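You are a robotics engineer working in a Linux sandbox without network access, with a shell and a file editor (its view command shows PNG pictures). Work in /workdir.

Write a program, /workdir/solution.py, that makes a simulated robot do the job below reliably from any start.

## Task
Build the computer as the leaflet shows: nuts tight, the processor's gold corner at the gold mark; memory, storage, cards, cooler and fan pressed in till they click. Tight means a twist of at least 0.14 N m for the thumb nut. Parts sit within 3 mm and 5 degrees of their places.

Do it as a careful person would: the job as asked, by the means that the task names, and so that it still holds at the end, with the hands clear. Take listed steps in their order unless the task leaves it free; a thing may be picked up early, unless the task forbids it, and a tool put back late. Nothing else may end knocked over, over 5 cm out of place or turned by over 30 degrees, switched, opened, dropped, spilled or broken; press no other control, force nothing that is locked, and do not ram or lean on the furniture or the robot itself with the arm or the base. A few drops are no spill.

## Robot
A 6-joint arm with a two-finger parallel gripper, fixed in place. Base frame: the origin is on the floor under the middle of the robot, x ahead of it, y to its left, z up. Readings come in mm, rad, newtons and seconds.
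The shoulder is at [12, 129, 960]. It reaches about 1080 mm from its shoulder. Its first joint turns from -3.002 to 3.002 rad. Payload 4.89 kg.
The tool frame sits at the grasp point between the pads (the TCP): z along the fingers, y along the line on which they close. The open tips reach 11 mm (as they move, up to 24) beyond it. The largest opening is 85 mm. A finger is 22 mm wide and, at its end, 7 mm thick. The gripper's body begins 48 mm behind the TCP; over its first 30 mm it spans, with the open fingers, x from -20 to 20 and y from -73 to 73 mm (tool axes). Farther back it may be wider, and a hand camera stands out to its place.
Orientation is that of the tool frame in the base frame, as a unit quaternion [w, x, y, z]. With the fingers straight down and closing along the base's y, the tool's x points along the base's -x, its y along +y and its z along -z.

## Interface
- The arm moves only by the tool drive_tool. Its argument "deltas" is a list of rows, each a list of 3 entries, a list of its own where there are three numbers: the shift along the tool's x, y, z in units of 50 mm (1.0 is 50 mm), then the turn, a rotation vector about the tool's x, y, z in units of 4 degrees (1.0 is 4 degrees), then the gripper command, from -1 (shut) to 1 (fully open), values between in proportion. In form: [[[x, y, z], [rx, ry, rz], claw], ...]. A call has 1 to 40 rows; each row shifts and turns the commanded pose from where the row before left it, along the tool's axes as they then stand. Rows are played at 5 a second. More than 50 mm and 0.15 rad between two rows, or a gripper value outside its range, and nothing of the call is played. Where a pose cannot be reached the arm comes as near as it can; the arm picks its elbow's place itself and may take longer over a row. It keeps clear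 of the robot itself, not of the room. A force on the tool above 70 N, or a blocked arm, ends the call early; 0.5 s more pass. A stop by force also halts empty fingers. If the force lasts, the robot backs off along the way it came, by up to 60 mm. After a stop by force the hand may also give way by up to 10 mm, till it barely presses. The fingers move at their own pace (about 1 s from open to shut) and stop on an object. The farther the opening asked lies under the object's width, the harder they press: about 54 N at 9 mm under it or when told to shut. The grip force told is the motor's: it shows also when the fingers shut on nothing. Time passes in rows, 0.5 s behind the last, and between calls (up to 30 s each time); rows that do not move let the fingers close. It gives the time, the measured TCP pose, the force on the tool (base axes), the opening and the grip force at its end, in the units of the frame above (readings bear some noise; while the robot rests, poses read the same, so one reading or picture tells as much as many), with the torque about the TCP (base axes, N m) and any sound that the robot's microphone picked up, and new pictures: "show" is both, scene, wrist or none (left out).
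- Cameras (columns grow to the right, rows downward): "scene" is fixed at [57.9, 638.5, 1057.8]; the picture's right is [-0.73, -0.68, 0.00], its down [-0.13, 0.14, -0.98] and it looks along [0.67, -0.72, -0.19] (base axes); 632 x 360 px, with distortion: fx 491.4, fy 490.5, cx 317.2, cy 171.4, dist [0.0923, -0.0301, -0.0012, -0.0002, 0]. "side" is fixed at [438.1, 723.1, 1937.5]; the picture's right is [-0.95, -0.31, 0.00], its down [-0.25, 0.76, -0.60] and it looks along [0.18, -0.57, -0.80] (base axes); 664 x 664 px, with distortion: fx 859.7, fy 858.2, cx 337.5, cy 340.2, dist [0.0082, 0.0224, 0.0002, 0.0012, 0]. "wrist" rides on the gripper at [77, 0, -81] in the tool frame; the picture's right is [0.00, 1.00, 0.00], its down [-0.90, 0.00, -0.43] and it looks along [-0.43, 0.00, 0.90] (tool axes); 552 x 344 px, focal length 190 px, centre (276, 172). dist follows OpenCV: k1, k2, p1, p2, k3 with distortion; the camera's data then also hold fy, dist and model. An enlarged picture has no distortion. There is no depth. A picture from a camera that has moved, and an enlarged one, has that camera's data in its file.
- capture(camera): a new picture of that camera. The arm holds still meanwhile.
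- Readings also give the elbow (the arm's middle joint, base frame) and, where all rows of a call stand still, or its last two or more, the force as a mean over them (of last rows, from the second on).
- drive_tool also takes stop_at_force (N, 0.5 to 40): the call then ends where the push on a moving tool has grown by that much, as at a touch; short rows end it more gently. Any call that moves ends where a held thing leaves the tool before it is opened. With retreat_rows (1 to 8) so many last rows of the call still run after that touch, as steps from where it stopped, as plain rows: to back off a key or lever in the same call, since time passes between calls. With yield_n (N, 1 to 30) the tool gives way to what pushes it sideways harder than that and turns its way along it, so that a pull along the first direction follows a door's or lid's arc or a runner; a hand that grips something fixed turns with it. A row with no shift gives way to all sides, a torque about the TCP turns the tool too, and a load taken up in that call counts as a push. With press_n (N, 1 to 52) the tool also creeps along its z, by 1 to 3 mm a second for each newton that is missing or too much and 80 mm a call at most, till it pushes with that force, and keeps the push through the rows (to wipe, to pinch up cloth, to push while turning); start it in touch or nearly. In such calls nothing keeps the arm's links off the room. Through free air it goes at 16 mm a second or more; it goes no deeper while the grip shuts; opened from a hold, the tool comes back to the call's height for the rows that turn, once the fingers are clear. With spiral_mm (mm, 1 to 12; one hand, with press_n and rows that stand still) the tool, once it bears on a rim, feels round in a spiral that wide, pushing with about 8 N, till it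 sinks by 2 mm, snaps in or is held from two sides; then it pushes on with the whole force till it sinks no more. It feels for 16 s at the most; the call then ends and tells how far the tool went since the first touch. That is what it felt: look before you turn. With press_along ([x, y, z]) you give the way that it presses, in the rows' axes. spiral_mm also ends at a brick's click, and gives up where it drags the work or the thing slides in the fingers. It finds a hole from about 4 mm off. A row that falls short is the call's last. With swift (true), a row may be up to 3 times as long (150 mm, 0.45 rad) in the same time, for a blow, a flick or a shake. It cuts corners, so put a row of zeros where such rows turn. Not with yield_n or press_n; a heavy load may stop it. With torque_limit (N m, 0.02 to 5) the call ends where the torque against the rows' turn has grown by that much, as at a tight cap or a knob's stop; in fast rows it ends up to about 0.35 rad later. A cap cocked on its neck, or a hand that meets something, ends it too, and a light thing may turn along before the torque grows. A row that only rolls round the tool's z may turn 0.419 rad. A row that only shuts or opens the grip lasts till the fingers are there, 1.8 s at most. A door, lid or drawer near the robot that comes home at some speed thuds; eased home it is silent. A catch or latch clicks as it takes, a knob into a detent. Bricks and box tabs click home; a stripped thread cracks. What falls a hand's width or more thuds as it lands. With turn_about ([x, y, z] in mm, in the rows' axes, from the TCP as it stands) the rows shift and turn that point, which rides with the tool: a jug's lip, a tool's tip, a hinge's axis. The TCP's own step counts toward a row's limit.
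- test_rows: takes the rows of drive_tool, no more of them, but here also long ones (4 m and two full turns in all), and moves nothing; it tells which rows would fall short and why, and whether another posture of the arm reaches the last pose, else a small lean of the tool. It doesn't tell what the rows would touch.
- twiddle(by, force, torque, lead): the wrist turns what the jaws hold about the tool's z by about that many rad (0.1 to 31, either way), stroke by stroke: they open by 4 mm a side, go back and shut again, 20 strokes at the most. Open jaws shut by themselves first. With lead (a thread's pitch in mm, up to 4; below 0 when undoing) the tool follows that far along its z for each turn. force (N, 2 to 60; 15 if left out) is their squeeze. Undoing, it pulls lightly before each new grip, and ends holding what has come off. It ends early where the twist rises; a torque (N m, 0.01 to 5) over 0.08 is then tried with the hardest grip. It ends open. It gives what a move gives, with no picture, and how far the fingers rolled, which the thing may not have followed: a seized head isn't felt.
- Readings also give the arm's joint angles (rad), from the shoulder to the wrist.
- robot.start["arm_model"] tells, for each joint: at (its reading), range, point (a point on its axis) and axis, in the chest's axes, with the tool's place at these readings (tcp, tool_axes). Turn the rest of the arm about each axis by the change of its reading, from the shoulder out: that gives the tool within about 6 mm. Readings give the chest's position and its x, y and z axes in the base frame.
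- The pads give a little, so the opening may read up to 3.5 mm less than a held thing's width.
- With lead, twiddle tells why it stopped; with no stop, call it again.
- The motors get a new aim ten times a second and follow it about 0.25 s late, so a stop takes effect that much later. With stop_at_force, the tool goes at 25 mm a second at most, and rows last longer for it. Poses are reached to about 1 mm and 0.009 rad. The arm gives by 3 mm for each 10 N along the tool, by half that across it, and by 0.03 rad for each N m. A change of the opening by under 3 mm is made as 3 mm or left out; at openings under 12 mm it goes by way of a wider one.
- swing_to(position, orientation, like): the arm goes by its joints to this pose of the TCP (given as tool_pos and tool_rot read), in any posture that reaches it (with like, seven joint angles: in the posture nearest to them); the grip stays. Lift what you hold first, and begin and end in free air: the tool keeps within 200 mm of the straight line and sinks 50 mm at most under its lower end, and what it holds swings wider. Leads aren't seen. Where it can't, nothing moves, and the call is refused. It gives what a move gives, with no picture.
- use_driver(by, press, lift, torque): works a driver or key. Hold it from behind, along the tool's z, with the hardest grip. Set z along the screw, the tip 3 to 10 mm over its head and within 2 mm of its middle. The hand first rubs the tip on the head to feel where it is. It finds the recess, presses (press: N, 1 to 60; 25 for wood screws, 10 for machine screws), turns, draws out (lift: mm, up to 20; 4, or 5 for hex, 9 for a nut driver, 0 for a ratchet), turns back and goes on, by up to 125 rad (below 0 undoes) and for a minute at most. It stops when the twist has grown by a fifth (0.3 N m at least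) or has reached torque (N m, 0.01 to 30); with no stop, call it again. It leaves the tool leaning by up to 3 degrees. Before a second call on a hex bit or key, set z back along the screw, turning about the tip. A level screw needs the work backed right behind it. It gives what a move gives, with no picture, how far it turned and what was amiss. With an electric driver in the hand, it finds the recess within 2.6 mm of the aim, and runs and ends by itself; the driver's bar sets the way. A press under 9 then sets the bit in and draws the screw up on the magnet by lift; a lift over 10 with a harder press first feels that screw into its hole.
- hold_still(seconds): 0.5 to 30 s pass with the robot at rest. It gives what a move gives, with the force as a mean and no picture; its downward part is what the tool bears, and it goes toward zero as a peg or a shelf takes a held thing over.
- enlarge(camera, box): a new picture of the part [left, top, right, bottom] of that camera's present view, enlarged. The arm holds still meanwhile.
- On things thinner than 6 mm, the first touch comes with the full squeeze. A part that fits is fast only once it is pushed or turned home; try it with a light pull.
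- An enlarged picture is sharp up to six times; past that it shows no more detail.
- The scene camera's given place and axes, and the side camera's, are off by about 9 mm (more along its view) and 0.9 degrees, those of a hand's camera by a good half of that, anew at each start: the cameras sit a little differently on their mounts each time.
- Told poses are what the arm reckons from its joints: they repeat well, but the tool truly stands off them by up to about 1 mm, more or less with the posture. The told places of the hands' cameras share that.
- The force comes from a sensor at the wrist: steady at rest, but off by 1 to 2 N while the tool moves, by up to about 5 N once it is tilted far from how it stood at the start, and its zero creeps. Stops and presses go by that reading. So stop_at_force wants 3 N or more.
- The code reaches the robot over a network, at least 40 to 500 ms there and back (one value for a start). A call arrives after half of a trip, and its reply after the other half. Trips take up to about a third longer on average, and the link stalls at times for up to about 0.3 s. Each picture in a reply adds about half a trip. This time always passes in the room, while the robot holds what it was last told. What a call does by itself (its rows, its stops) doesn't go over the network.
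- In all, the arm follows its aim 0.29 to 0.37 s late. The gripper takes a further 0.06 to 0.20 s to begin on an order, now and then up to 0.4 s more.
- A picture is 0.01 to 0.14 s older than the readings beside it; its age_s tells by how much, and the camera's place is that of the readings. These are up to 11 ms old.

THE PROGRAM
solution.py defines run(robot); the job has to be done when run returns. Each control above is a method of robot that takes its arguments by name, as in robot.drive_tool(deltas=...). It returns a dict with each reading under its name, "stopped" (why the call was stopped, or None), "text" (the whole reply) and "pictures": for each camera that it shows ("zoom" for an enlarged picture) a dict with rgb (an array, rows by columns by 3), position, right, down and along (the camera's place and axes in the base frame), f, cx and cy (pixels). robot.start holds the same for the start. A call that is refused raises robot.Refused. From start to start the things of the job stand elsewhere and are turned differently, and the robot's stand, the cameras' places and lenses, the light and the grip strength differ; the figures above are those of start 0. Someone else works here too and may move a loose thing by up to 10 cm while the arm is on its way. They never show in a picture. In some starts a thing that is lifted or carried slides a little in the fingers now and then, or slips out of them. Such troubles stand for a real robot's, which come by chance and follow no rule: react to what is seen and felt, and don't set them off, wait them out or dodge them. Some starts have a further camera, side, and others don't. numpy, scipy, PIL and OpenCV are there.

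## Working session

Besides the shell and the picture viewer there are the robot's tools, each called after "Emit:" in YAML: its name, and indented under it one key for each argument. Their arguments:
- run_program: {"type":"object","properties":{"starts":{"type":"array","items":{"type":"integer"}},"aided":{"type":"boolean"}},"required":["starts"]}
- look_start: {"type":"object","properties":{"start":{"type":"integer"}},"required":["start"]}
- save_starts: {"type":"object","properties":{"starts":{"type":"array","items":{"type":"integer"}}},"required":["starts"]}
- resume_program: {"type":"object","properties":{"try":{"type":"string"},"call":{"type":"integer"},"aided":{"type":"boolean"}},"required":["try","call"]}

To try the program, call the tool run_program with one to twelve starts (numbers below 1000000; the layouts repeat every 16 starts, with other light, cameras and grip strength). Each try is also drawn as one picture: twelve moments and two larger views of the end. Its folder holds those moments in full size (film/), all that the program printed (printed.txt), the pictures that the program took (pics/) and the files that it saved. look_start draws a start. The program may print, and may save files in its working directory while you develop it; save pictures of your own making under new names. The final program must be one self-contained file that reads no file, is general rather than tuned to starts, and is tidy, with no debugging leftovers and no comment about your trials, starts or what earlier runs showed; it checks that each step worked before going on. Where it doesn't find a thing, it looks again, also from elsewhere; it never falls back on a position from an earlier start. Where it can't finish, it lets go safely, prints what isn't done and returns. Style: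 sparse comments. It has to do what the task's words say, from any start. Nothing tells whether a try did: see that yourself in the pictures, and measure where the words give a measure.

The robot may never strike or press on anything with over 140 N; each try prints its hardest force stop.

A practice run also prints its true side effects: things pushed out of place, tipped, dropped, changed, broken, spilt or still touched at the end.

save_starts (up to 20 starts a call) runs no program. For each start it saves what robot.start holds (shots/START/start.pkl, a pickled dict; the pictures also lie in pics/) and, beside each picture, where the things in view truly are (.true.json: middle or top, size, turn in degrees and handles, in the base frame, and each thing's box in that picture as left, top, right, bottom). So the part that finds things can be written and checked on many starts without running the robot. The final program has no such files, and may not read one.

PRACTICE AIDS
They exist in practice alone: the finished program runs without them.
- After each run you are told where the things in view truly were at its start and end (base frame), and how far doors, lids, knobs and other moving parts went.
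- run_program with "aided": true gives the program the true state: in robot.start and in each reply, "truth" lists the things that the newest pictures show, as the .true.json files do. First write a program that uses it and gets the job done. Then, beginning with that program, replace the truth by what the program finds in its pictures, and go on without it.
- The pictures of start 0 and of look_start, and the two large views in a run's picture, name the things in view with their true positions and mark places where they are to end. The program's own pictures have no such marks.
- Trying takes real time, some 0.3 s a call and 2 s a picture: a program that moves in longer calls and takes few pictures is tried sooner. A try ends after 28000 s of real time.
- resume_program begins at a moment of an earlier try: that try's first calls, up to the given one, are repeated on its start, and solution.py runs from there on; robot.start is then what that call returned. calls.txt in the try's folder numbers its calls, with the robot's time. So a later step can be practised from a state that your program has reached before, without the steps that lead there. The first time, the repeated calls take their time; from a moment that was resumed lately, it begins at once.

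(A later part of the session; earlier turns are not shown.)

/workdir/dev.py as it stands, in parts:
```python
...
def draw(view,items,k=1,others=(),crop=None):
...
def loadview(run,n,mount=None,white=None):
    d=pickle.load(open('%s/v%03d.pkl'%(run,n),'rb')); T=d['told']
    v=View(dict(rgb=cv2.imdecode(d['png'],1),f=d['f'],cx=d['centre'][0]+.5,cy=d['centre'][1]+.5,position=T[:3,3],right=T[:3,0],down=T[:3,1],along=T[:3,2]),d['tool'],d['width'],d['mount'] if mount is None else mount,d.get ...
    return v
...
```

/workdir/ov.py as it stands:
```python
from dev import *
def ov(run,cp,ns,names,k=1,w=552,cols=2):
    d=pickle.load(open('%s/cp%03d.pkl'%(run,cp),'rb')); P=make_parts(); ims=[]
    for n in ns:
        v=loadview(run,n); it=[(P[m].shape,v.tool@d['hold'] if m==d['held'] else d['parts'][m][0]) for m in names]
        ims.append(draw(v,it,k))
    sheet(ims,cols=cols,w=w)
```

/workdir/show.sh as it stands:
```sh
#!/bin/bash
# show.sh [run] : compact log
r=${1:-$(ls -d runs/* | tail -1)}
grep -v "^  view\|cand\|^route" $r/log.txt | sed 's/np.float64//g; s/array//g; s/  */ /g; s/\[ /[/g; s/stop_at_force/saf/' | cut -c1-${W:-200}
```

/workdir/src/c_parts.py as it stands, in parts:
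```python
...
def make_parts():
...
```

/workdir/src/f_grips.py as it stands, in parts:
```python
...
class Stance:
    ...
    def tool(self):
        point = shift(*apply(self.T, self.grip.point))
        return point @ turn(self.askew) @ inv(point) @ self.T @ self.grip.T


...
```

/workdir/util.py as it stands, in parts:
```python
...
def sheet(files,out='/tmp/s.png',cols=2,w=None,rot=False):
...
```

```bash
cd /workdir; ./show.sh | tail -n +16 | grep -v "^ #.*g 0 *$\|^ #.*g 0 {'saf': 5} *$" | cut -c1-170 | head -120
```

```text
twist 0.04
 #166 300.4 n2 at [627.4 94.3 797.9] e [0.5 1.2 0.4] [6 4 0] F [0.4 5. 2.3] M [-0.08 0.07 0.01] w 20.9 g 59 
twist 0.04
 #167 301.5 n2 at [627.5 94.4 797.9] e [0.6 1.3 0.4] [4 3 3] F [-1.2 4.4 2.9] M [0.09 -0.02 0. ] w 20.9 g 59 
twist 0.03
 #168 302.6 n2 at [627.7 94.4 797.9] e [0.8 1.3 0.4] [4 7 -1] F [-0.3 4.5 2.5] M [0.01 0.09 -0.01] w 20.9 g 60 
twist 0.02
 #169 303.7 n2 at [627.8 94.5 797.6] e [0.9 1.4 0.1] [5 4 -3] F [-0.7 3.8 2.6] M [0.19 0.04 0. ] w 20.9 g 60 
twist 0.03
 #170 304.9 n2 at [628. 94.5 797.6] e [1.1 1.4 0.1] [7 5 0] F [-0.5 3.9 2.7] M [0.15 0.14 0. ] w 20.9 g 60 
twist 0.03
 #171 306.0 n2 at [628.1 94.5 797.6] e [1.2 1.4 0.1] [8 6 0] F [-1. 4.9 2.4] M [-0.02 -0.05 0.01] w 20.9 g 60 
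twist 0.05
 #172 307.1 n2 at [628.2 94.5 797.5] e [1.3 1.4 0. ] [8 3 -2] F [2.3 6. -0.1] M [0.16 0.04 0. ] w 20.9 g 60 
twist 0.03
 #173 308.2 n2 at [628.2 94.4 797.5] e [1.3 1.3 0. ] [10 -2 -2] F [2.9 6.4 0.4] M [0.04 -0.03 0. ] w 20.9 g 59 
twist 0.03
 #174 309.3 n2 at [628.1 94.3 797.7] e [1.2 1.2 0.2] [9 2 0] F [4. 3.6 0.5] M [0.2 -0.23 0. ] w 20.9 g 60 
twist 0.03
 #175 310.5 n2 at [628.2 94.2 797.7] e [1.3 1.1 0.2] [11 -2 -3] F [4.3 4. 0.2] M [0.15 -0.21 0.01] w 20.9 g 60 
twist 0.04
 #176 311.6 n2 at [628.3 94.2 797.6] e [1.4 1.1 0.1] [8 -2 -2] F [4.2 4.2 0.3] M [0.12 -0.22 0. ] w 20.9 g 59 
twist 0.03
 #177 312.7 n2 at [628.4 94.1 797.6] e [1.5 1. 0.1] [8 -3 -3] F [3.7 3.8 1. ] M [0.15 -0.29 0. ] w 20.9 g 59 
twist 0.03
 #178 313.8 n2 at [628.5 94. 797.6] e [1.6 0.9 0.1] [8 -3 -3] F [3.8 3.6 -0.4] M [0.17 -0.26 0. ] w 20.9 g 60 
twist 0.03
 #180 321.6 n17 at [627.4 93.3 797. ] e [0.5 0.2 -0.5] [4 -1 -2] F [1.2 -1. 0.3] M [0. -0.12 0. ] w 20.9 g 60 {'torque_limit': 0.15} 
 #182 328.5 n17 at [628. 94. 797.] e [1.1 0.9 -0.5] [7 -1 -1883] F [-0.1 1. -0.2] M [-0.07 -0.06 -0.02] w 20.4 g 59 {'torque_limit': 0.15} stopped in row 6: the torque gr
 #184 332.5 n2 at [627.3 93.7 797.5] e [0.4 0.6 0. ] [2 0 -3] F [2.1 2.2 0.1] M [-0.13 -0.13 0.01] w 20.9 g 60 
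twist 0.04
 #185 333.7 n2 at [627.4 93.8 797.5] e [0.5 0.7 0. ] [1 2 0] F [1.8 2.5 -0.2] M [-0.12 -0.06 0. ] w 20.9 g 60 
twist 0.03
 #186 334.8 n2 at [627.5 93.9 797.5] e [0.6 0.8 0. ] [1 4 -3] F [1.7 2.2 0.2] M [-0.04 -0.12 0. ] w 20.9 g 60 
twist 0.03
 #187 335.9 n2 at [627.6 94. 797.5] e [0.7 0.9 0. ] [2 4 -2] F [1.5 2.4 -0.1] M [-0.06 -0.12 0.01] w 20.9 g 59 
twist 0.04
 #188 336.9 n2 at [627.7 94. 797.5] e [0.8 0.9 0. ] [2 4 1] F [1.9 2.3 0.4] M [-0.05 -0.09 0. ] w 20.9 g 60 
twist 0.03
 #189 338.0 n2 at [627.7 94.1 797.5] e [0.8 1. 0. ] [2 3 -1] F [1.9 2.2 0.2] M [-0.04 -0.09 0.01] w 20.9 g 59 
twist 0.04
 #190 339.1 n2 at [627.8 94.1 797.5] e [0.9 1. 0. ] [2 3 0] F [1.5 1.7 0.1] M [-0.02 -0.06 0. ] w 20.9 g 60 
twist 0.03
 #191 340.2 n2 at [628. 94.1 797.4] e [1.1 1. -0.1] [4 5 -4] F [1.6 2.2 0.3] M [-0.04 -0.06 0. ] w 20.9 g 60 
twist 0.03
 #192 341.3 n2 at [628.1 94.1 797.4] e [1.2 1. -0.1] [7 5 -3] F [1.3 1.8 0.1] M [0.02 0. 0. ] w 20.9 g 60 
twist 0.03
 #193 342.4 n2 at [628.1 94.1 797.4] e [1.2 1. -0.1] [4 1 -2] F [4. 4.4 -0.3] M [-0.06 -0.1 0. ] w 20.9 g 60 
twist 0.03
 #194 343.5 n2 at [628.2 94. 797.4] e [1.3 0.9 -0.1] [7 1 -2] F [4.2 4.7 0.5] M [-0.1 -0.1 0.01] w 20.9 g 59 
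twist 0.04
 #195 344.6 n2 at [628.2 94. 797.4] e [1.3 0.9 -0.1] [7 -2 -2] F [3.9 4.3 0.1] M [0.04 -0.32 0. ] w 20.9 g 60 
twist 0.03
 #196 345.6 n2 at [628.2 94. 797.4] e [1.3 0.9 -0.1] [5 -7 1] F [3.5 4.1 0.6] M [0.03 -0.31 0. ] w 20.9 g 59 
twist 0.03
 #197 346.7 n2 at [628.3 94. 797.3] e [1.4 0.9 -0.2] [4 -7 -2] F [3.5 4.2 0.5] M [-0.07 -0.36 0. ] w 20.9 g 60 
twist 0.03
 #198 347.8 n2 at [628.4 93.9 797.3] e [1.5 0.8 -0.2] [5 -4 -1] F [4.3 3.9 0.2] M [-0.08 -0.3 0.01] w 20.9 g 60 
twist 0.04
 #199 348.9 n2 at [628.5 93.8 797.3] e [1.6 0.7 -0.2] [5 -6 -1] F [6.3 1.6 0. ] M [0.14 -0.15 0. ] w 20.9 g 60 
twist 0.03
 #201 356.8 n17 at [626.4 92.8 796.6] e [-0.5 -0.3 -0.9] [2 2 -4] F [-0.9 -1. -0.1] M [-0.11 -0.12 0. ] w 20.4 g 60 {'torque_limit': 0.15} 
 #203 365.9 n17 at [627.2 93.1 797.2] e [0.3 0. -0.3] [4 1 12] F [-0.3 0.5 0.4] M [-0.03 -0.07 0.42] w 20.9 g 60 {'torque_limit': 0.15} 
 #205 372.1 n2 at [626.6 93.9 797. ] e [-0.3 0.8 -0.5] [6 -1 5] F [-0.3 3.7 -0.5] M [0.02 -0.15 0.15] w 20.9 g 60 
twist 0.17
 #206 373.2 n2 at [627.9 93.5 797.2] e [1. 0.4 -0.3] [3 3 6] F [-0.5 2.6 0.5] M [-0.07 -0.18 0.25] w 20.4 g 60 
twist 0.27
NUT turned 43.28000000000006 0.2723167819736554
base tray [0.07 0. -0.01 -0. -0. -0.01] sup 0.99 16 sig [0.31 1.5 0.69]
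INSPECT nut 1 [-0.01 0.09 2.16 -10.55 -5.92 1.76] sup 0.98 q 0.77 136 sig [0.41 0.3 0.68]
PLAN storage module (((14, 0, 14), 0, 0), 0) 3.4 True 0
confirm storage module [-2.19 0.75 0.29 0. 0. 0.07] q 0.97 418
confirm storage module [0.36 0.2 -0.02 -0. 0. 0. ] q 0.96 418
 #215 392.2 n2 at [514. -467. 769.3] e [-0.4 -0.4 0.3] [3 5 -1] F [-0.5 0.2 0.4] M [-0.06 -0.09 -0.02] w 22.0 g 60 
 #216 393.5 n3 at [513.6 -466.9 788.9] e [-0.8 -0.3 -0.1] [1 6 -1] F [-0.8 -0.5 -0.8] M [0.06 -0.12 -0.02] w 22.0 g 59 
== checkpoint 216 taken storage module cpu 2
 #217 397.9 n18 at [689. 5. 824.] e [-1.2 0.9 1.6] [0 -3 4] F [-0.5 0.3 -0.6] M [-0.04 -0.07 -0.01] w 22.0 g 60 
held storage module [0.48 -0.32 -0.3 0.27 3.66 1.98] sup 0.93 q 0.92 443 sig [0.17 0.05 0.31]
held storage module [0.78 -0.35 -0.85 2.77 -5.29 2.22] sup 0.93 q 0.91 434 sig [0.17 0.05 0.46]
base mainboard [-0.86 0.36 0.8 -2.8 0.54 -0.59] sup 0.91 1186 sig [0.06 0.04 0.07]
 #219 399.5 n2 at [690.4 4.8 803.8] e [-0.5 0.3 0.9] [3 -6 3] F [-0.6 0.2 -0.4] M [-0.04 -0.1 -0.01] w 22.0 g 60 
held storage module [-0.09 -0.24 0.06 0.58 3.04 -0.87] sup 0.93 q 0.92 441 sig [0.16 0.04 0.32]
held storage module [-0.1 -0.24 0.14 0.69 5.58 -1.05] sup 0.93 q 0.92 441 sig [0.18 0.05 0.4 ]
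base mainboard [-0.02 -0.28 0.02 -0.38 -0.35 0.32] sup 0.92 1019 sig [0.06 0.03 0.06]
 #221 401.0 n2 at [690.3 4.9 803.6] e [-0.6 0.2 0.6] [0 3 5] F [-0.4 0.4 0. ] M [-0.07 -0.07 -0.01] w 22.0 g 60 
 #222 402.4 n4 at [690.9 4.7 796.9] e [0. 0. 4.3] [2 2 5] F [-0.6 -0.4 1.1] M [0.1 -0.14 -0.02] w 22.0 g 60 {'saf': 5} stopped in row 4: touch
== checkpoint 222 touched storage module cpu 2
 off [-0.1 0.06 1.37 1.8 1.56 4.69]
 off [-0.1 0.06 1.37 1.8 1.56 4.69]
 #224 410.1 n6 at [691.1 4.1 795.3] e [0.3 -0.6 -1.6] [10 -2 7] F [-0.7 1.1 11.3] M [-0.08 -0.14 -0.01] w 22.0 g 60 {'press_n': 50.0, 'spiral_mm': 3} the tool went since 
 #225 411.2 n2 at [691.1 4.2 795.3] e [0. 0.1 0. ] [0 0 0] F [-0.6 0.3 1.2] M [-0.1 -0.14 -0.02] w 22.0 g 59 {'press_n': 2.0} 
 off [0.14 -0.21 -0.11 10.29 -1.27 7.52]
CLICKS 0
base mainboard [-0.99 -0.01 0.77 -1.15 -0.33 -0.11] sup 0.91 1214 sig [0.05 0.03 0.07]
INSPECT storage module [0.08 -1.17 -0.95 2.2 -0.13 7.51] sup 0.98 q 0.96 410 sig [0.3 0.28 0.57]
== checkpoint 228 done storage module cpu 3
PLAN processor (((0, 0, 8.8), 0, 0), 0) 1.8 True 0
confirm processor [-0.33 -0.4 -0.35 0. 0. 0. ] q 0.97 426
confirm processor [0.24 0.41 0.93 0. 0. -0. ] q 0.94 424
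 #234 424.5 n2 at [551.7 173.5 776.1] e [-0.3 -0.9 2.2] [1 13 -2] F [-0.8 0.1 4.5] M [-0.13 0.08 -0.02] w 41.2 g 57 
 #235 425.8 n3 at [551.6 173.5 793.9] e [-0.4 -0.9 0. ] [0 8 -2] F [-0.2 0. 0. ] M [0. -0.05 -0.02] w 41.2 g 57 
== checkpoint 235 taken processor cpu 3
 #236 428.9 n12 at [757.3 12.9 820.7] e [0.8 0.3 0.9] [-3 -1 1] F [-0.3 0.2 0.1] M [-0.04 -0.05 -0.01] w 41.2 g 58 
held processor [-0.12 0.42 0.02 -20.61 -7.65 19.05] sup 0.80 q 0.57 332 sig [0.22 0.13 0.33]
held processor [-5.64 -0.93 7.84 -9.77 -97.01 21.8 ] sup 0.79 q 0.72 358 sig [0.26 0.13 0.5 ]
base mainboard [-0.48 -0.31 0.35 -2.43 0.92 -1.56] sup 0.95 609 sig [0.08 0.05 0.1 ]
 #238 430.3 n2 at [756.5 14.1 800.6] e [0.4 1. 0.4] [-1 -6 1] F [-0.1 0.2 0.1] M [-0.03 -0.03 0. ] w 41.2 g 58 
held processor [0.08 0.12 0.03 -4.96 -28.14 2.16] sup 0.82 q 0.58 332 sig [0.2 0.13 0.32]
held processor [-11.55 -0.81 10.85 -5.41 4.48 1.66] sup 0.68 q 0.21 180 sig [0.73 0.16 0.7 ]
base mainboard [-0.42 0.21 0.52 -1.96 -1.09 0.48] sup 0.96 373 sig [0.1 0.05 0.13]
 #240 431.7 n2 at [756.5 13.9 800.6] e [0.2 0.8 -0.1] [-2 0 -1] F [-0.6 0.5 -0.4] M [-0.08 -0.09 0. ] w 41.2 g 58 
 #241 433.1 n4 at [756.4 13.7 795.9] e [0.1 0.6 5.2] [-3 -2 -1] F [-0.9 0.4 0.3] M [-0.05 -0.14 0. ] w 41.2 g 58 {'saf': 5} stopped in row 4: touch
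== checkpoint 241 touched processor cpu 3
 off [0.11 0.56 2.16 -3.05 -1.91 -1.27]
 off [0.11 0.56 2.16 -3.05 -1.91 -1.27]
base mainboard [-0.94 -0.02 1.24 -0.29 -0.37 0.04] sup 0.95 442 sig [0.09 0.05 0.17]
INSPECT processor [-2.5 0.03 1.35 23.64 11.3 21.4 ] sup 1.00 q 0.97 387 sig [0.05 0.18 0.31]
== checkpoint 245 done processor cpu 4
PLAN memory stick 1 (((0, 0, 30), 0, 0), 0) 0.2 True 0
confirm memory stick 1 [-0.91 0.62 0.82 -0. 0. -0.01] q 0.91 374
```

```bash
cd /workdir && cat > show2.sh <<'E'
#!/bin/bash
# show2.sh run from to : only contact moves and fits
r=$1; ./show.sh $r | awk -v a=$2 -v b=$3 '{ if ($1 ~ /^#/) n=substr($1,2)+0; if (n>=a && n<=b) print }' | grep -v "^ #.*g [0-9]* *$\|^ #.*g 0 {'saf': 5} *$\|^twist\|checkpoint" | uniq | sed 's/ sig \[.*//; s/ at \[[^]]*\]//; s/the tool went since the first touch/went/; s/ n[0-9]* / /; s/.press_n.: /P/; s/.spiral_mm.: /S/'
E
chmod +x show2.sh; W=420 ./show2.sh runs/019_start10 154 164;  W=420 ./show2.sh runs/019_start10 224 224; W=420 ./show2.sh runs/019_start10 246 500 | grep -v "^held\|^base\|^confirm"
```

```text
 #154 261.7 e [1.3 1.9 0.6] [-2 -4 5] F [1.8 6.4 2.6] M [0.12 -0.25 0. ] w 20.9 g 59 {'torque_limit': 0.15} 
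 #157 272.9 e [0.4 0.2 -0.5] [0 -2 -6] F [1.5 -2.3 0.4] M [0.04 -0.1 -0.01] w 20.9 g 59 {'torque_limit': 0.15} 
 #159 282.3 e [0.5 0.2 -1. ] [1 -6 0] F [4.7 1.1 0.1] M [-0.03 -0.15 0. ] w 20.9 g 60 {'torque_limit': 0.15} 
 #161 291.6 e [0.6 -1.2 -0.8] [-8 -5 1099] F [-0.7 0.4 0.3] M [-0.11 -0.12 -0.04] w 20.4 g 60 {'torque_limit': 0.15} stopped in row 15: the torque grew by the amount asked; the commanded pose is now the measured one
 #224 410.1 e [0.3 -0.6 -1.6] [10 -2 7] F [-0.7 1.1 11.3] M [-0.08 -0.14 -0.01] w 22.0 g 60 {P50.0, S3} went: [0.1, -0.5, -1.3] | heard: snap | stopped in row 6: it sank and bears again, or is held from two sides; the commanded pose is now the measured one
 #258 457.3 e [-0.2 -0.2 9.3] [1 0 -1] F [0.4 0.2 0.4] M [-0.04 -0.05 0. ] w 6.0 g 58 {'saf': 5} stopped in row 4: touch
 off [-0.23 -0.21 6.34 0.52 -0.33 -0.54]
 #260 462.7 e [-0.9 -0.4 -0.1] [4 -16 6] F [-0.8 0.6 7.4] M [0.03 -0.18 -0.02] w 6.0 g 58 {P9.1, S3} went: [-0.7, -0.3, 0.2] | stopped in row 6: it sank and bears again, or is held from two sides; the commanded pose is now the measured one
 #261 463.8 e [0. 0. 0.] [0 0 0] F [-0.3 0.4 1. ] M [-0.02 -0.11 -0.02] w 6.0 g 58 {P1.1} 
 off [-0.21 -0.23 6.34 4.44 -16.34 5.48]
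 #268 471.2 e [-0.3 -0.5 9. ] [-1 -3 -1] F [0.2 -0.3 0.5] M [-0.08 -0.07 -0.01] w 6.0 g 58 {'saf': 5} stopped in row 4: touch
 off [-0.18 -0.56 5.98 -0.74 -2.51 -0.74]
 #270 477.1 e [-0.7 -1.2 0.1] [8 -15 -2] F [-0.7 0. 7.5] M [-0.04 -0.19 0. ] w 6.0 g 58 {P9.8, S3} went: [-0.6, -0.7, 0.1] | stopped in row 6: it sank and bears again, or is held from two sides; the commanded pose is now the measured one
 #271 478.2 e [0. 0. 0.] [0 0 0] F [-0.4 1. 1.2] M [-0.03 -0.06 -0.01] w 6.0 g 58 {P1.8} 
 off [-0.04 -0.8 6.07 7.23 -14.53 -0.71]
 #278 485.6 e [0.4 -0.7 9.6] [-3 1 1] F [0.2 0.1 0.5] M [-0.1 -0.03 -0.01] w 6.0 g 58 {'saf': 5} stopped in row 4: touch
 off [0.37 -0.81 6.59 -2.78 0.8 0.85]
 #280 491.4 e [-0.2 -0.3 -0.7] [-7 -11 7] F [0. -0.4 7. ] M [0.02 -0.13 -0.02] w 6.0 g 58 {P10.3, S3} went: [-0.4, 0.1, -0.1] | stopped in row 6: it sank and bears again, or is held from two sides; the commanded pose is now the measured one
 #281 492.4 e [0. 0. 0.] [0 0 0] F [-0.4 -0.2 1.8] M [-0.01 -0.12 -0.03] w 6.0 g 58 {P2.3} 
 off [0.3 -0.7 5.78 -6.84 -11.18 6.85]
FAILED memory stick 1 it would not go in
PLAN memory stick 2 (((0, 0, 30), 0, 0), 0) 4.9 True 0
 #297 517.7 e [-0.4 -0.4 11.7] [3 1 7] F [-1.1 -0.3 -0.5] M [-0.01 -0.09 -0.02] w 6.0 g 59 {'saf': 5} stopped in row 3: touch
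 off [-0.46 -0.21 8.73 3.48 0.71 6.66]
 #299 524.3 e [-1.6 -1.1 -3.4] [11 -17 -11] F [-1.2 0. 6.7] M [-0.04 -0.21 0.05] w 6.0 g 58 {P9.8, S3} went: [-1.0, -0.6, -1.5] | stopped in row 6: it sank and bears again, or is held from two sides; the commanded pose is now the measured one
 #300 525.4 e [0. 0.1 0. ] [-2 2 2] F [-1.5 0.8 1.3] M [-0.05 -0.18 0.05] w 6.0 g 59 {P1.8} 
 off [-0.76 -0.63 5.21 9.57 -15.3 -7.29]
 #307 532.6 e [-0.5 -0.4 11.9] [-2 4 0] F [-1.7 0.3 -0.3] M [-0.06 -0.1 -0.01] w 6.0 g 58 {'saf': 5} stopped in row 3: touch
 off [-0.69 -0.5 8.89 -1.99 4.18 -0.38]
 #309 541.1 e [-0.6 1.1 -4.3] [-20 -3 12] F [-2.4 -0.4 7.2] M [-0.1 -0.08 -0.14] w 6.0 g 58 {P9.6, S3} went: [0.0, 1.3, -1.9] | stopped in row 6: it sank and bears again, or is held from two sides; the commanded pose is now the measured one
 #310 542.2 e [0. -0.1 0. ] [0 0 0] F [-0.6 0.1 1.6] M [-0.08 -0.4 -0.1 ] w 6.0 g 58 {P1.6} 
 off [-0.41 -0.02 4.6 -20.09 -1.75 11.5 ]
 #311 544.1 e [0.3 -0.2 -3.9] [-4 -4 -2] F [-7.1 1.4 33.5] M [0.03 0.32 -0.12] w 6.0 g 58 {P49.6} heard: snap
 #312 545.2 e [0. 0. 0.1] [2 -2 2] F [-2.9 -0.7 21.2] M [-0.11 -0.32 -0.1 ] w 6.0 g 58 {P1.6} 
 off [0.15 -0.31 0.8 -22.1 -7.75 11.49]
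CLICKS 0
INSPECT memory stick 2 [-0.56 -0.77 1.08 -21.15 15.07 9.83] sup 0.95 q 0.81 380
PLAN cooler (((0, 12, 90), 90, -30), 0) 3.1 True 0
 #328 574.3 e [0.4 0.6 16.6] [1 4 0] F [-0.3 0.7 -2.8] M [-0.17 -0.08 0.12] w 40.0 g 58 {'saf': 5} stopped in row 3: touch
 off [0.03 0.66 13.63 0.67 3.58 0.46]
 #330 581.9 e [0.8 -1.9 -10.3] [-4 24 0] F [-0.7 0.8 3.8] M [-0.13 -0.08 0.11] w 40.0 g 57 {P7.4, S3} went: [0.2, -3.0, -10.0] | stopped in row 6: it sank and bears again, or is held from two sides; the commanded pose is now the measured one
 #331 583.0 e [0.1 0.1 0. ] [0 0 0] F [-0.3 0.7 -1.3] M [-0.19 -0.12 0.13] w 40.0 g 57 {P1.0} 
 off [-1.65 -2.16 3.63 -3.7 24.46 -0.37]
 #332 584.9 e [1.5 -1.2 -0.2] [9 10 2] F [-2.4 -0.4 32.9] M [0.19 0.55 0.13] w 40.0 g 58 {P47.4} 
 #333 586.0 e [-0.7 0.8 0.2] [-7 -8 -2] F [-2.5 -0.1 17.9] M [-0.13 -0.04 0.16] w 40.0 g 57 {P1.0} 
 off [-1.04 -2.36 3.66 -1.77 26.39 -0.86]
CLICKS 0
INSPECT cooler [-0.19 -0.71 2.17 28.22 21.83 0.94] sup 0.86 q 0.62 331
PLAN fan (((2, 0, 22), 0, 0), 0) 1.9 True 0
 #349 613.9 e [0.1 -0. 13.7] [10 -2 0] F [-0.4 1.6 -1.2] M [0.04 -0.16 -0.04] w 79.9 g 57 {'saf': 5} stopped in row 10: touch
 off [0.15 0.26 11.13 9.96 -1.78 -0.47]
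 #351 615.9 e [1.3 -0.4 -13. ] [1 -4 0] F [-1.6 3.7 20.3] M [0.3 0.36 0.02] w 79.9 g 59 {P49.1} heard: snap
 #352 617.0 e [-0.3 0.1 0.2] [-1 -1 -1] F [-0.6 2.3 18. ] M [0.12 -0.08 -0.04] w 79.9 g 58 {P1.1} 
 off [1.18 -0.34 -1.7 0.01 -5.98 -1.94]
CLICKS 0
INSPECT fan [-0.37 1.76 -6.05 -59.74 4.41 7.83] sup 0.11 q 0.05 149
PLAN network card (((5, -1.5, 44), 0, -15), 0) 1.8 True 0
found drive None
found drive None
PLAN network card (((-9, -1.5, 44), 0, 22), 0) 2.4 True 0
 #385 660.9 e [0.1 0.6 12.2] [0 -4 -1] F [-0.5 0.2 1.8] M [0.09 -0.03 0. ] w 4.8 g 57 {'saf': 5} stopped in row 3: touch
 off [0.36 0.59 9.21 0.26 -3.82 -1.12]
 #387 678.3 e [-1.3 -0. -0.1] [-2 -8 25] F [-1.1 1.2 9.2] M [0.05 -0.2 0.07] w 4.8 g 56 {P10.9, S3} went: [-1.1, -0.5, -0.1]
 #388 679.4 e [-0.2 -0.3 0. ] [2 6 -20] F [0.2 1.6 5.1] M [0.05 -0.04 0.01] w 4.8 g 57 {P2.9} 
 off [-1.15 -0.1 9.01 0.22 -2.67 4.42]
 #395 687.1 e [-0.7 -0.6 6. ] [1 2 0] F [-0.4 1. 1.8] M [0. -0.07 0.03] w 4.8 g 56 {'saf': 5} stopped in row 5: touch
 off [-0.82 -0.49 3.04 1.12 2.3 -0.32]
 #397 689.1 e [0.3 1.2 -0.7] [-27 7 1] F [-9. 1.9 37.9] M [-0.54 0.54 -0.04] w 4.8 g 57 {P51.6} 
 #398 690.1 e [-0.5 -1. 0.4] [19 -2 -1] F [-5.9 1.6 23.2] M [-0.17 0.19 -0.09] w 4.8 g 57 {P3.6} 
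 off [-0.5 -0.33 2.92 -7.5 5.28 0.41]
CLICKS 0
INSPECT network card [-1.74 -0.56 -1.02 7.58 -3.43 18.9 ] sup 0.47 q 0.23 437
PLAN graphics card (((5, -7.3, 59), 0, 0), 0) 0.5 True 0
 #414 715.5 e [0.4 0.6 5.1] [-2 1 1] F [-0.2 1.1 0.2] M [-0.11 -0.07 0.01] w 15.5 g 59 {'saf': 5} stopped in row 5: touch
 off [0.3 0.49 2.12 -2.1 0.98 1.11]
 #416 717.6 e [0.4 1.6 -1.8] [-8 -5 1] F [-7.7 4.3 33. ] M [-0.15 0.31 -0.02] w 15.5 g 59 {P48.6} heard: snap
 #417 718.6 e [-0.1 0. 0. ] [0 0 0] F [-4.7 5.1 17.7] M [-0.22 -0.1 -0.05] w 15.5 g 60 {P1.0} 
 off [0.73 0.96 0.33 -7.75 -4.66 1.3 ]
CLICKS 0
INSPECT graphics card [-0.44 -1.17 0.86 -12.2 6.14 -3.62] sup 0.86 q 0.81 617
found pad (([552.01, 173.46, 740.36, 0. , -0. , 1.58]), (0.49))
found drive None
FAILED drive it was not found
PLAN power supply (((0, 0, 66), 90, 0), 0) 0.2 True 0
 #445 758.3 e [0.3 -0.2 2.6] [0 0 -2] F [-0.7 0.5 -5. ] M [-0.06 -0.11 0.01] w 40.5 g 58 {'saf': 5} stopped in row 7: touch
 off [0.28 -0.24 -0.45 -0.27 -0.08 -2.47]
INSPECT power supply [-0.26 0.01 -0.31 3.24 -14.45 -5.39] sup 0.92 q 0.76 187
```

View /workdir/runs/019_start10/film.png

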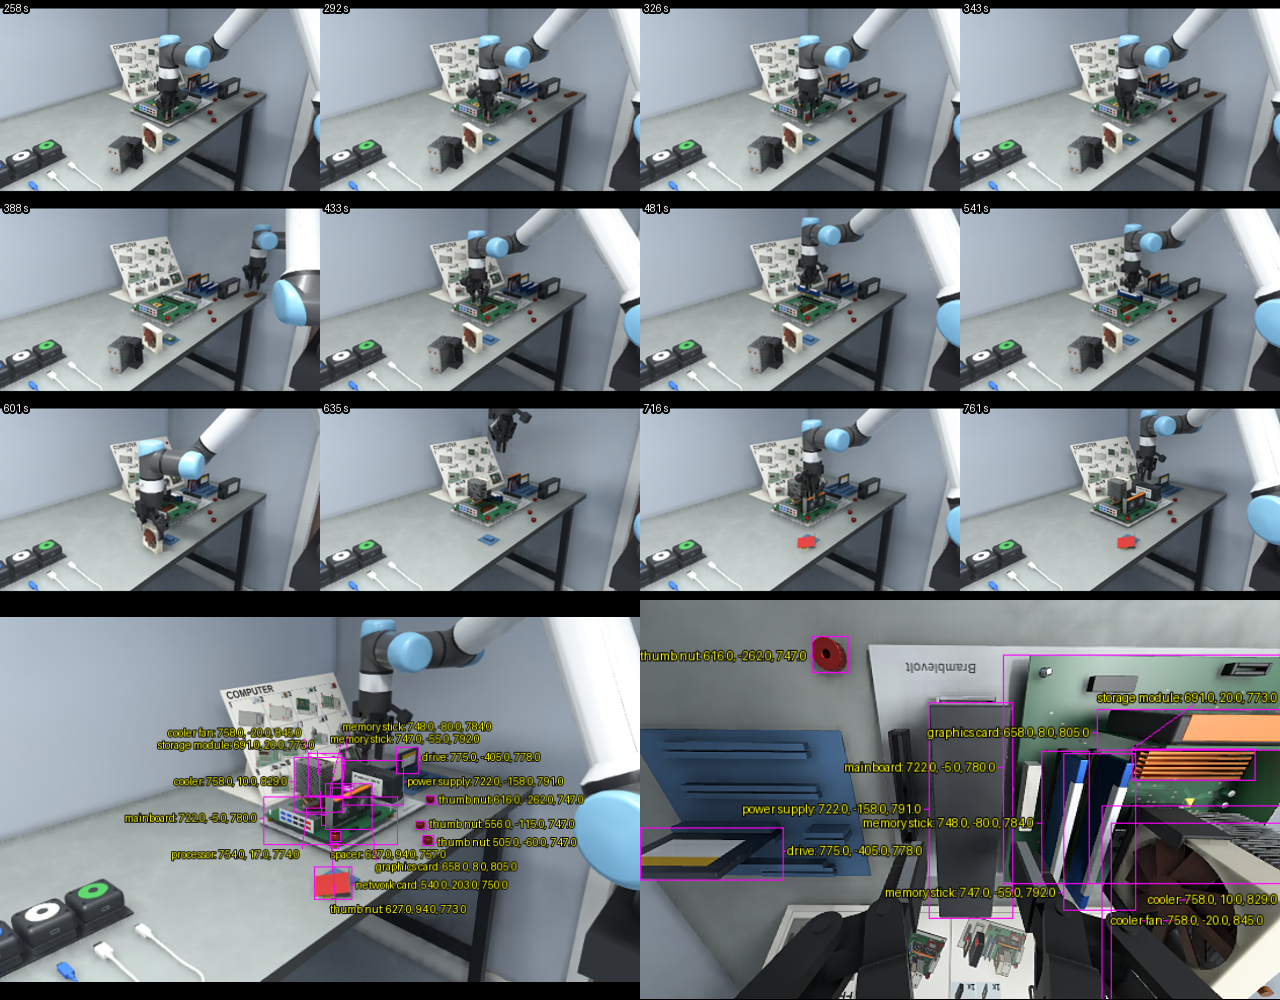

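```bash
cd /workdir && python3 - <<'E'
from ov import *
run='runs/019_start10'
print(sorted(os.path.basename(f)[1:4] for f in glob.glob(run+'/v*.pkl'))); print(sorted(os.path.basename(f)[2:5] for f in glob.glob(run+'/cp*.pkl')))
P=make_parts(); ims=[]
d=pickle.load(open(run+'/cp241.pkl','rb'))
for n in (232,237,242,245):
    v=loadview(run,n); ims.append(v.rgb if n!=242 else draw(v,[(P['processor'].shape,v.tool@d['hold'])],1))
sheet(ims,cols=2,w=700)
E
```

```text
['209', '211', '213', '218', '220', '223', '228', '230', '232', '237', '239', '242', '245', '247', '249', '254', '256', '259', '264', '266', '269', '274', '276', '279', '286', '288', '293', '295', '298', '303', '305', '308', '315', '317', '319', '324', '326', '329', '336', '338', '340', '345', '347', '350', '355', '357', '360', '362', '363', '365', '366', '368', '369', '371', '372', '374', '376', '381', '383', '386', '391', '393', '396', '401', '403', '405', '410', '412', '415', '420', '422', '423', '425', '426', '428', '429', '431', '432', '434', '436', '441', '443', '446', '449']
['216', '222', '228', '235', '241', '245', '252', '258', '268', '278', '282', '291', '297', '307', '315', '322', '328', '336', '343', '349', '355', '379', '385', '395', '401', '408', '414', '420', '432', '439', '445', '449']
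```

View /tmp/s.png

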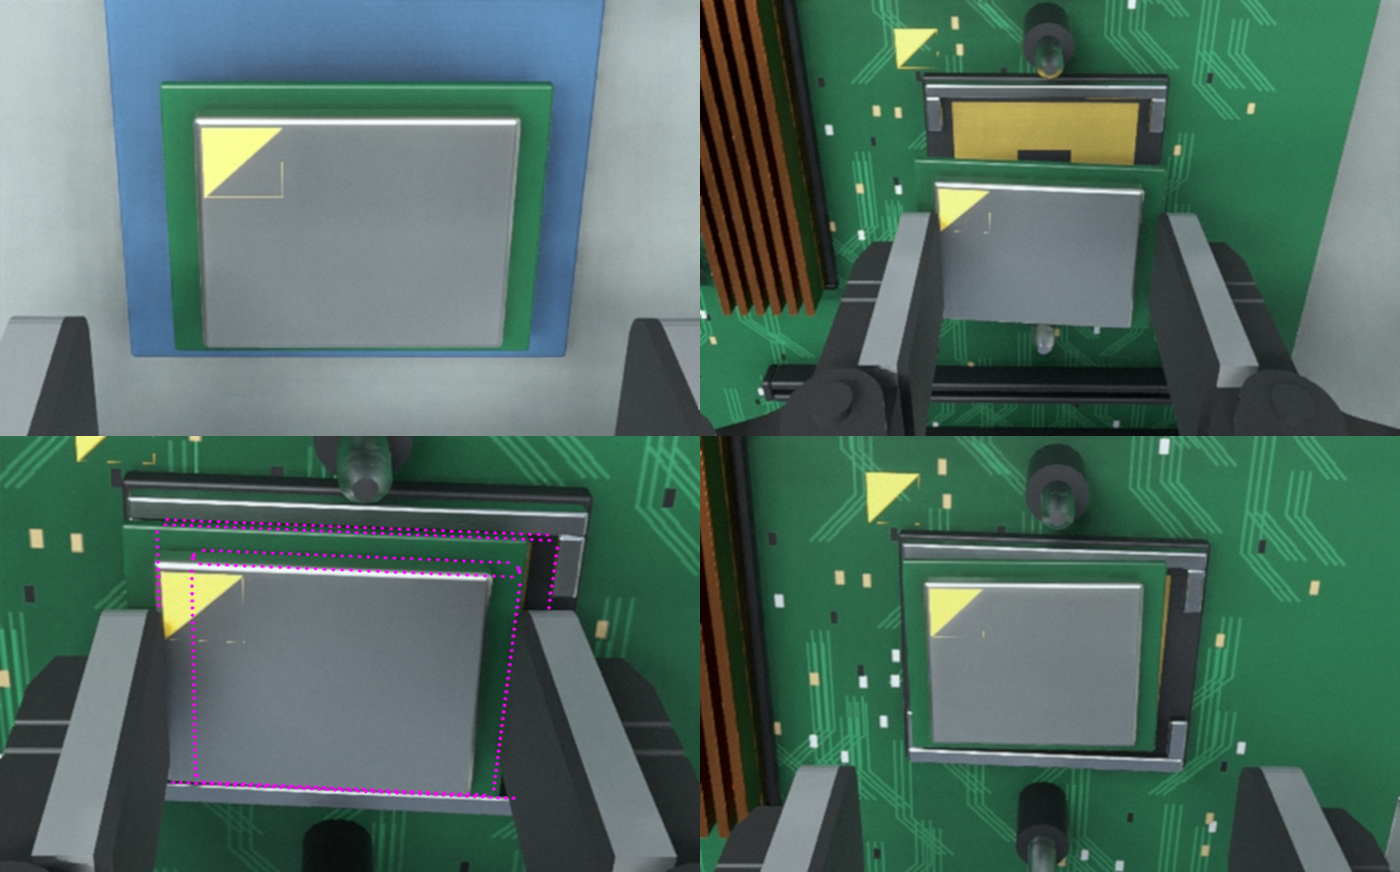

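```bash
cd /workdir && W=420 ./show2.sh runs/019_start10 246 296 | grep  "^held\|^base\|^confirm" | cut -c1-110 | awk 'NR<=8 || NR>20'; python3 - <<'E'
from ov import *
run='runs/019_start10'
P=make_parts(); ims=[]
for n,cp,name in ((249,252,'memory stick 1'),(254,258,'memory stick 1'),(259,258,'memory stick 1'),(298,297,'memory stick 2')):
    d=pickle.load(open(run+'/cp%03d.pkl'%cp,'rb'))
    v=loadview(run,n); ims.append(v.rgb if n in(249,259) else draw(v,[(P[name].shape,v.tool@d['hold'])],2))
sheet(ims,cols=2,w=800)
E
```

```text
confirm memory stick 1 [-0.91 0.62 0.82 -0. 0. -0.01] q 0.91 374
confirm memory stick 1 [0.1 0.58 0.6 0. 0. 0. ] q 0.81 378
held memory stick 1 [0.85 -0.68 0.04 -4.86 0.55 1.67] sup 0.83 q 0.51 220
held memory stick 1 [1.19 -0.71 -0.51 -5.51 7.57 1.11] sup 0.83 q 0.51 220
base mainboard [-0.43 -0.4 0.8 -3.24 -0.89 -0.38] sup 0.85 1661
held memory stick 1 [-0.13 -0.09 -0.15 3.34 7.89 -1.72] sup 0.84 q 0.51 220
held memory stick 1 [0.85 -0.18 -2.71 -0.73 43.85 -4.25] sup 0.86 q 0.52 220
base mainboard [-0.04 0.09 -0.26 -1.38 -0.69 -0.51] sup 0.84 1512
confirm memory stick 2 [-0.92 0.76 0.9 -0. 0. -0.01] q 0.96 374
confirm memory stick 2 [0.24 0.2 0.74 0. -0. 0. ] q 0.83 374
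held memory stick 2 [0.88 -0.99 -0.02 -4.92 14.16 0.43] sup 0.79 q 0.44 221
held memory stick 2 [1.84 -1.08 -2.54 -6.12 50.64 -2.3 ] sup 0.81 q 0.49 221
base mainboard [-0.27 -0.29 0.34 -3.49 -0.21 -1.2 ] sup 0.83 1493
held memory stick 2 [-0.12 -0.09 -0.28 1.56 6.35 0.07] sup 0.83 q 0.50 221
held memory stick 2 [1.04 -0.2 -3.34 -4.06 46.87 -3.08] sup 0.83 q 0.50 221
base mainboard [0.06 -0.1 0.07 -1.27 -1.34 0.39] sup 0.85 1305
```

View /tmp/s.png

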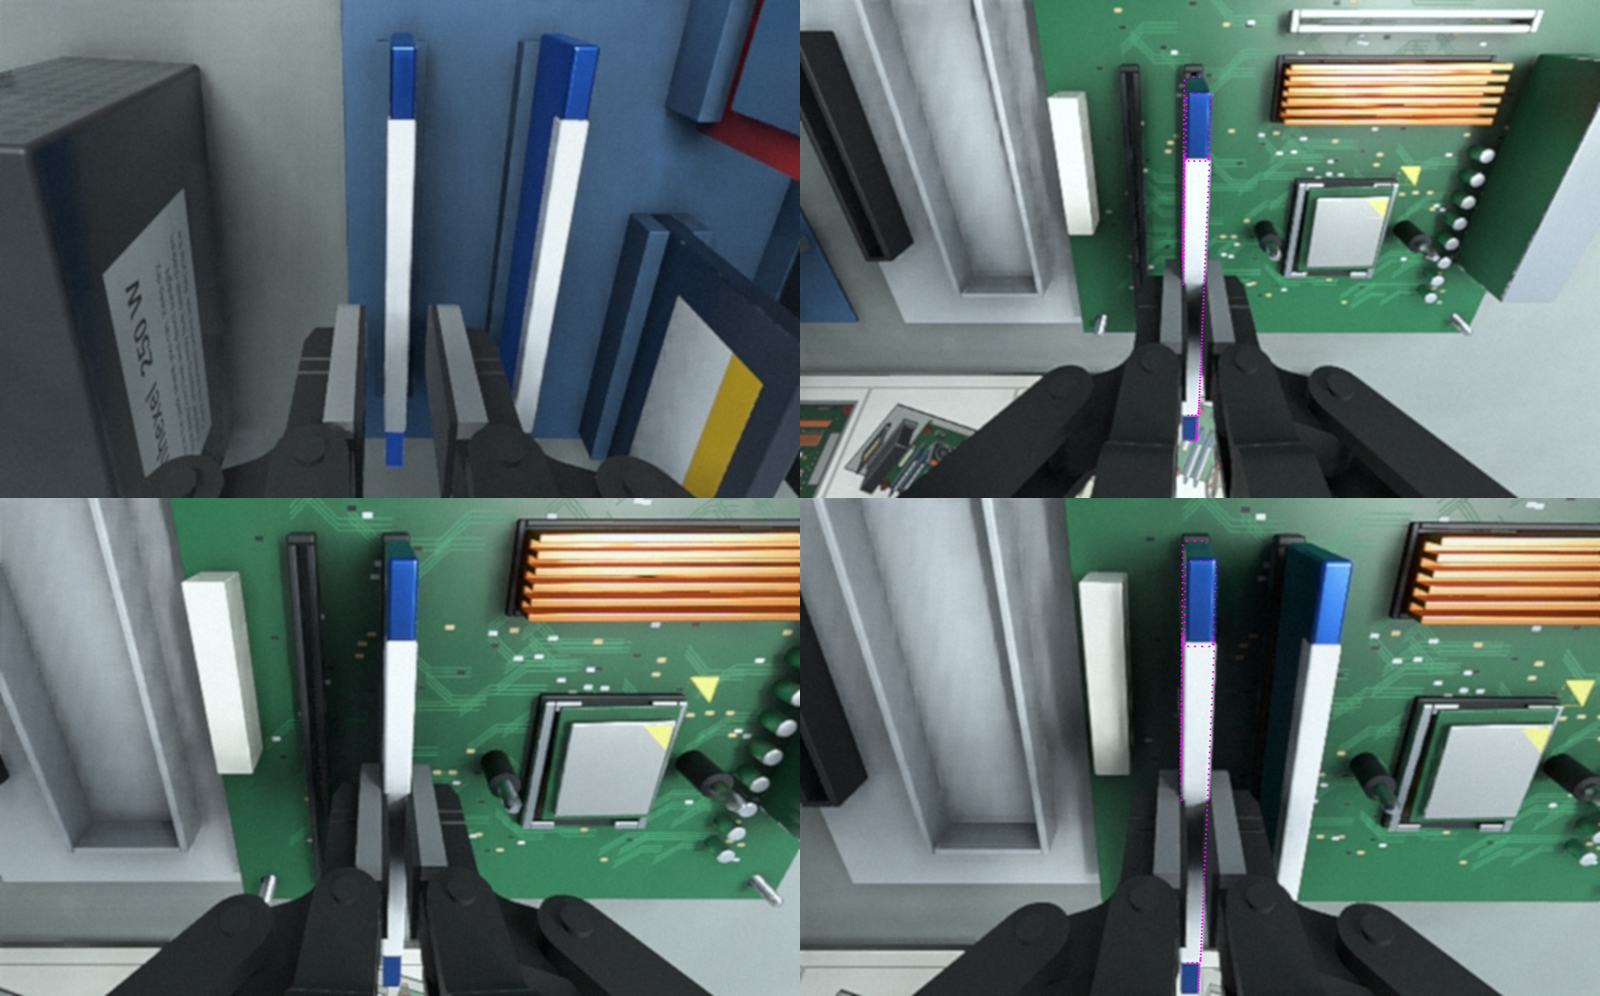

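```bash
cd /workdir && W=300 ./show.sh runs/019_start10 | grep "#25[0128] \|#26[018] \|#278 \|#28[0-4] \|#289 \|#29[0179] \|#30[79] \|#31[0-3] " | cut -c1-150; python3 - <<'E'
from ov import *
run='runs/019_start10'
P=make_parts(); ims=[]
for n,cp,name in ((355,355,'fan'),(357,379,'network card'),(376,379,'network card'),(396,395,'network card'),(401,401,'network card'),(410,414,'graphics card')):
    v=loadview(run,n); ims.append(v.rgb)
sheet(ims,cols=3,w=552)
E
W=300 ./show2.sh runs/019_start10 356 402 | grep -v "^ off" | cut -c1-150
```

```text
 #250 445.6 n7 at [687.2 -365.2 789.4] e [-0.2 0.3 0.2] [-6 0 -2] F [-0.7 -0.1 0.5] M [0.02 -0.11 0. ] w 14.8 g 0 {'saf': 5} 
 #251 447.1 n2 at [688.4 -365.2 789.7] e [1. 0.3 0.5] [-2 -4 -2] F [2. -0.4 0.2] M [-0.07 -0.27 0. ] w 6.0 g 58 
 #252 448.4 n3 at [687.5 -365.1 809.7] e [0.1 0.4 0.5] [1 1 -1] F [-0.6 0.5 -0.8] M [-0.06 -0.1 -0.02] w 6.0 g 58 
 #258 457.3 n5 at [746.8 -55.9 818.4] e [-0.2 -0.2 9.3] [1 0 -1] F [0.4 0.2 0.4] M [-0.04 -0.05 0. ] w 6.0 g 58 {'saf': 5} stopped in row 4: touch
 #260 462.7 n6 at [746.1 -56.1 818.4] e [-0.9 -0.4 -0.1] [4 -16 6] F [-0.8 0.6 7.4] M [0.03 -0.18 -0.02] w 6.0 g 58 {'press_n': 9.1, 'spiral_mm': 3} t
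 #261 463.8 n2 at [746.1 -56.1 818.4] e [0. 0. 0.] [0 0 0] F [-0.3 0.4 1. ] M [-0.02 -0.11 -0.02] w 6.0 g 58 {'press_n': 1.1} 
 #268 471.2 n5 at [746.9 -55.8 818.2] e [-0.3 -0.5 9. ] [-1 -3 -1] F [0.2 -0.3 0.5] M [-0.08 -0.07 -0.01] w 6.0 g 58 {'saf': 5} stopped in row 4: touc
 #278 485.6 n5 at [747.1 -55.8 818.8] e [0.4 -0.7 9.6] [-3 1 1] F [0.2 0.1 0.5] M [-0.1 -0.03 -0.01] w 6.0 g 58 {'saf': 5} stopped in row 4: touch
 #280 491.4 n6 at [746.5 -55.5 818. ] e [-0.2 -0.3 -0.7] [-7 -11 7] F [0. -0.4 7. ] M [0.02 -0.13 -0.02] w 6.0 g 58 {'press_n': 10.3, 'spiral_mm': 3} 
 #281 492.4 n2 at [746.5 -55.5 818. ] e [0. 0. 0.] [0 0 0] F [-0.4 -0.2 1.8] M [-0.01 -0.12 -0.03] w 6.0 g 58 {'press_n': 2.3} 
 #282 493.5 n2 at [746.5 -55.6 826.8] e [0. -0.1 -1.2] [0 2 2] F [-0.7 0.1 -0.8] M [-0.01 -0.11 -0.01] w 6.0 g 58 
 #283 494.8 n2 at [746.5 -55.6 826.8] e [0. 0. 0.] [0 0 0] F [-0.8 0.2 -0.5] M [-0.05 -0.12 -0.01] w 12.0 g 0 
 #284 495.9 n2 at [745.5 -54.6 866.4] e [-0.4 0.7 -0.4] [0 0 0] F [-0.5 1. 0.2] M [-0.14 -0.1 -0.03] w 12.0 g 0 
 #289 506.1 n7 at [727.2 -366.1 789.7] e [-0.3 -0.7 0.3] [1 0 -2] F [-0.4 0.1 0.1] M [-0.02 -0.05 0. ] w 14.8 g 0 {'saf': 5} 
 #290 507.7 n2 at [728.4 -366.1 789.8] e [0.9 -0.7 0.4] [3 -7 -2] F [2.3 -0.4 0.3] M [0. -0.24 0.02] w 6.0 g 58 
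 #291 509.0 n3 at [726.8 -365.6 809.8] e [-0.7 -0.2 0.4] [1 0 -2] F [-0.6 0.2 -0.8] M [-0.03 -0.08 -0.02] w 6.0 g 58 
 #297 517.7 n5 at [747.3 -81.1 820.4] e [-0.4 -0.4 11.7] [3 1 7] F [-1.1 -0.3 -0.5] M [-0.01 -0.09 -0.02] w 6.0 g 59 {'saf': 5} stopped in row 3: touc
 #299 524.3 n6 at [746.3 -81.9 816.9] e [-1.6 -1.1 -3.4] [11 -17 -11] F [-1.2 0. 6.7] M [-0.04 -0.21 0.05] w 6.0 g 58 {'press_n': 9.8, 'spiral_mm': 3}
 #307 532.6 n5 at [747.5 -80.8 820.6] e [-0.5 -0.4 11.9] [-2 4 0] F [-1.7 0.3 -0.3] M [-0.06 -0.1 -0.01] w 6.0 g 58 {'saf': 5} stopped in row 3: touch
 #309 541.1 n6 at [747.5 -79.4 816.3] e [-0.6 1.1 -4.3] [-20 -3 12] F [-2.4 -0.4 7.2] M [-0.1 -0.08 -0.14] w 6.0 g 58 {'press_n': 9.6, 'spiral_mm': 3}
 #310 542.2 n2 at [747.5 -79.5 816.3] e [0. -0.1 0. ] [0 0 0] F [-0.6 0.1 1.6] M [-0.08 -0.4 -0.1 ] w 6.0 g 58 {'press_n': 1.6} 
 #311 544.1 n6 at [747.8 -79.7 812.4] e [0.3 -0.2 -3.9] [-4 -4 -2] F [-7.1 1.4 33.5] M [0.03 0.32 -0.12] w 6.0 g 58 {'press_n': 49.6} heard: snap
 #312 545.2 n2 at [747.8 -79.7 812.5] e [0. 0. 0.1] [2 -2 2] F [-2.9 -0.7 21.2] M [-0.11 -0.32 -0.1 ] w 6.0 g 58 {'press_n': 1.6} 
 #313 547.5 n2 at [747.8 -79.7 812.6] e [0. 0. 0.1] [0 2 -2] F [-0. -0. 0.3] M [0.04 0.02 -0.01] w 12.0 g 0 
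confirm network card [-0.07 0.31 -0.12 -0. 0. -0.01] q 0.42 269
confirm power supply [-0.39 0.33 0.34 -0. -0. -0.01] q 0.91 171
confirm graphics card [-1.58 -0.17 1.5 -0. -0. -0. ] q 0.76 783
confirm drive [-0.28 0.22 -0.05 -0. 0. -0. ] q 0.37 366
found drive None
confirm pad [0.42 0.01 -0.63 -0. -0. 0.01] q 0.98 710
confirm power supply [0.43 -0.4 0.09 0. -0. 0. ] q 0.89 1198
confirm network card [0.59 0.14 -0.2 0. 0. -0.01] q 0.58 1441
confirm graphics card [-0.47 1.86 -0.81 0.01 -0. 0.01] q 0.64 1106
confirm nut 2 [0.27 -0.24 -0.02 0. -0. 0. ] q 0.83 522
confirm nut 3 [0.19 -0.23 0.29 -0. 0. 0. ] q 0.80 278
confirm nut 4 [0.44 0.02 0.15 -0. -0. 0. ] q 0.84 550
found drive None
PLAN network card (((-9, -1.5, 44), 0, 22), 0) 2.4 True 0
confirm network card [-0.4 0.32 1.08 -0. -0. -0. ] q 0.73 489
confirm network card [-0.12 1.62 0.85 -0. -0. 0. ] q 0.65 366
held network card [1.79 -1.11 -0.27 -6.08 11.29 -5.12] sup 0.92 q 0.51 258
held network card [1.93 -1.17 -5.29 -9.58 -93.51 -5.14] sup 0.81 q 0.53 302
base mainboard [-0.41 0.47 0.74 -0.9 -0.31 1.72] sup 0.76 923
held network card [2.03 -0.12 -0.1 11.35 15.22 8.05] sup 0.85 q 0.48 263
held network card [2.51 0.06 -2.29 3.26 -130.05 1.9 ] sup 0.79 q 0.55 323
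base mainboard [-0.23 0.02 0.46 -1.33 0.94 2.24] sup 0.74 893
 #385 660.9 e [0.1 0.6 12.2] [0 -4 -1] F [-0.5 0.2 1.8] M [0.09 -0.03 0. ] w 4.8 g 57 {'saf': 5} stopped in row 3: touch
 #387 678.3 e [-1.3 -0. -0.1] [-2 -8 25] F [-1.1 1.2 9.2] M [0.05 -0.2 0.07] w 4.8 g 56 {P10.9, S3} went: [-1.1, -0.5, -0.1]
 #388 679.4 e [-0.2 -0.3 0. ] [2 6 -20] F [0.2 1.6 5.1] M [0.05 -0.04 0.01] w 4.8 g 57 {P2.9} 
held network card [0.77 0.08 -0.47 -4.18 11.89 -5.85] sup 0.83 q 0.47 261
held network card [4.57 -0.47 4.3 2.2 53.52 6.35] sup 0.92 q 0.49 249
base mainboard [-0.6 0.47 0.81 -1.01 -0.95 1.52] sup 0.80 933
held network card [-0.2 -0.26 -0.08 -3.77 3.99 -0.27] sup 0.87 q 0.45 239
held network card [-0.77 -0.3 -0.95 -2.9 -21.44 0.83] sup 0.92 q 0.46 232
base mainboard [0.38 -0.22 0.23 -1.79 1.64 2.06] sup 0.77 959
 #395 687.1 e [-0.7 -0.6 6. ] [1 2 0] F [-0.4 1. 1.8] M [0. -0.07 0.03] w 4.8 g 56 {'saf': 5} stopped in row 5: touch
 #397 689.1 e [0.3 1.2 -0.7] [-27 7 1] F [-9. 1.9 37.9] M [-0.54 0.54 -0.04] w 4.8 g 57 {P51.6} 
 #398 690.1 e [-0.5 -1. 0.4] [19 -2 -1] F [-5.9 1.6 23.2] M [-0.17 0.19 -0.09] w 4.8 g 57 {P3.6} 
CLICKS 0
base mainboard [-0.56 0.36 0.95 -1.17 1.85 2.79] sup 0.79 888
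INSPECT network card [-1.74 -0.56 -1.02 7.58 -3.43 18.9 ] sup 0.47 q 0.23 437
PLAN graphics card (((5, -7.3, 59), 0, 0), 0) 0.5 True 0
confirm graphics card [1.11 -1.6 0.28 -0.02 -0. -0.02] q 0.62 699
```

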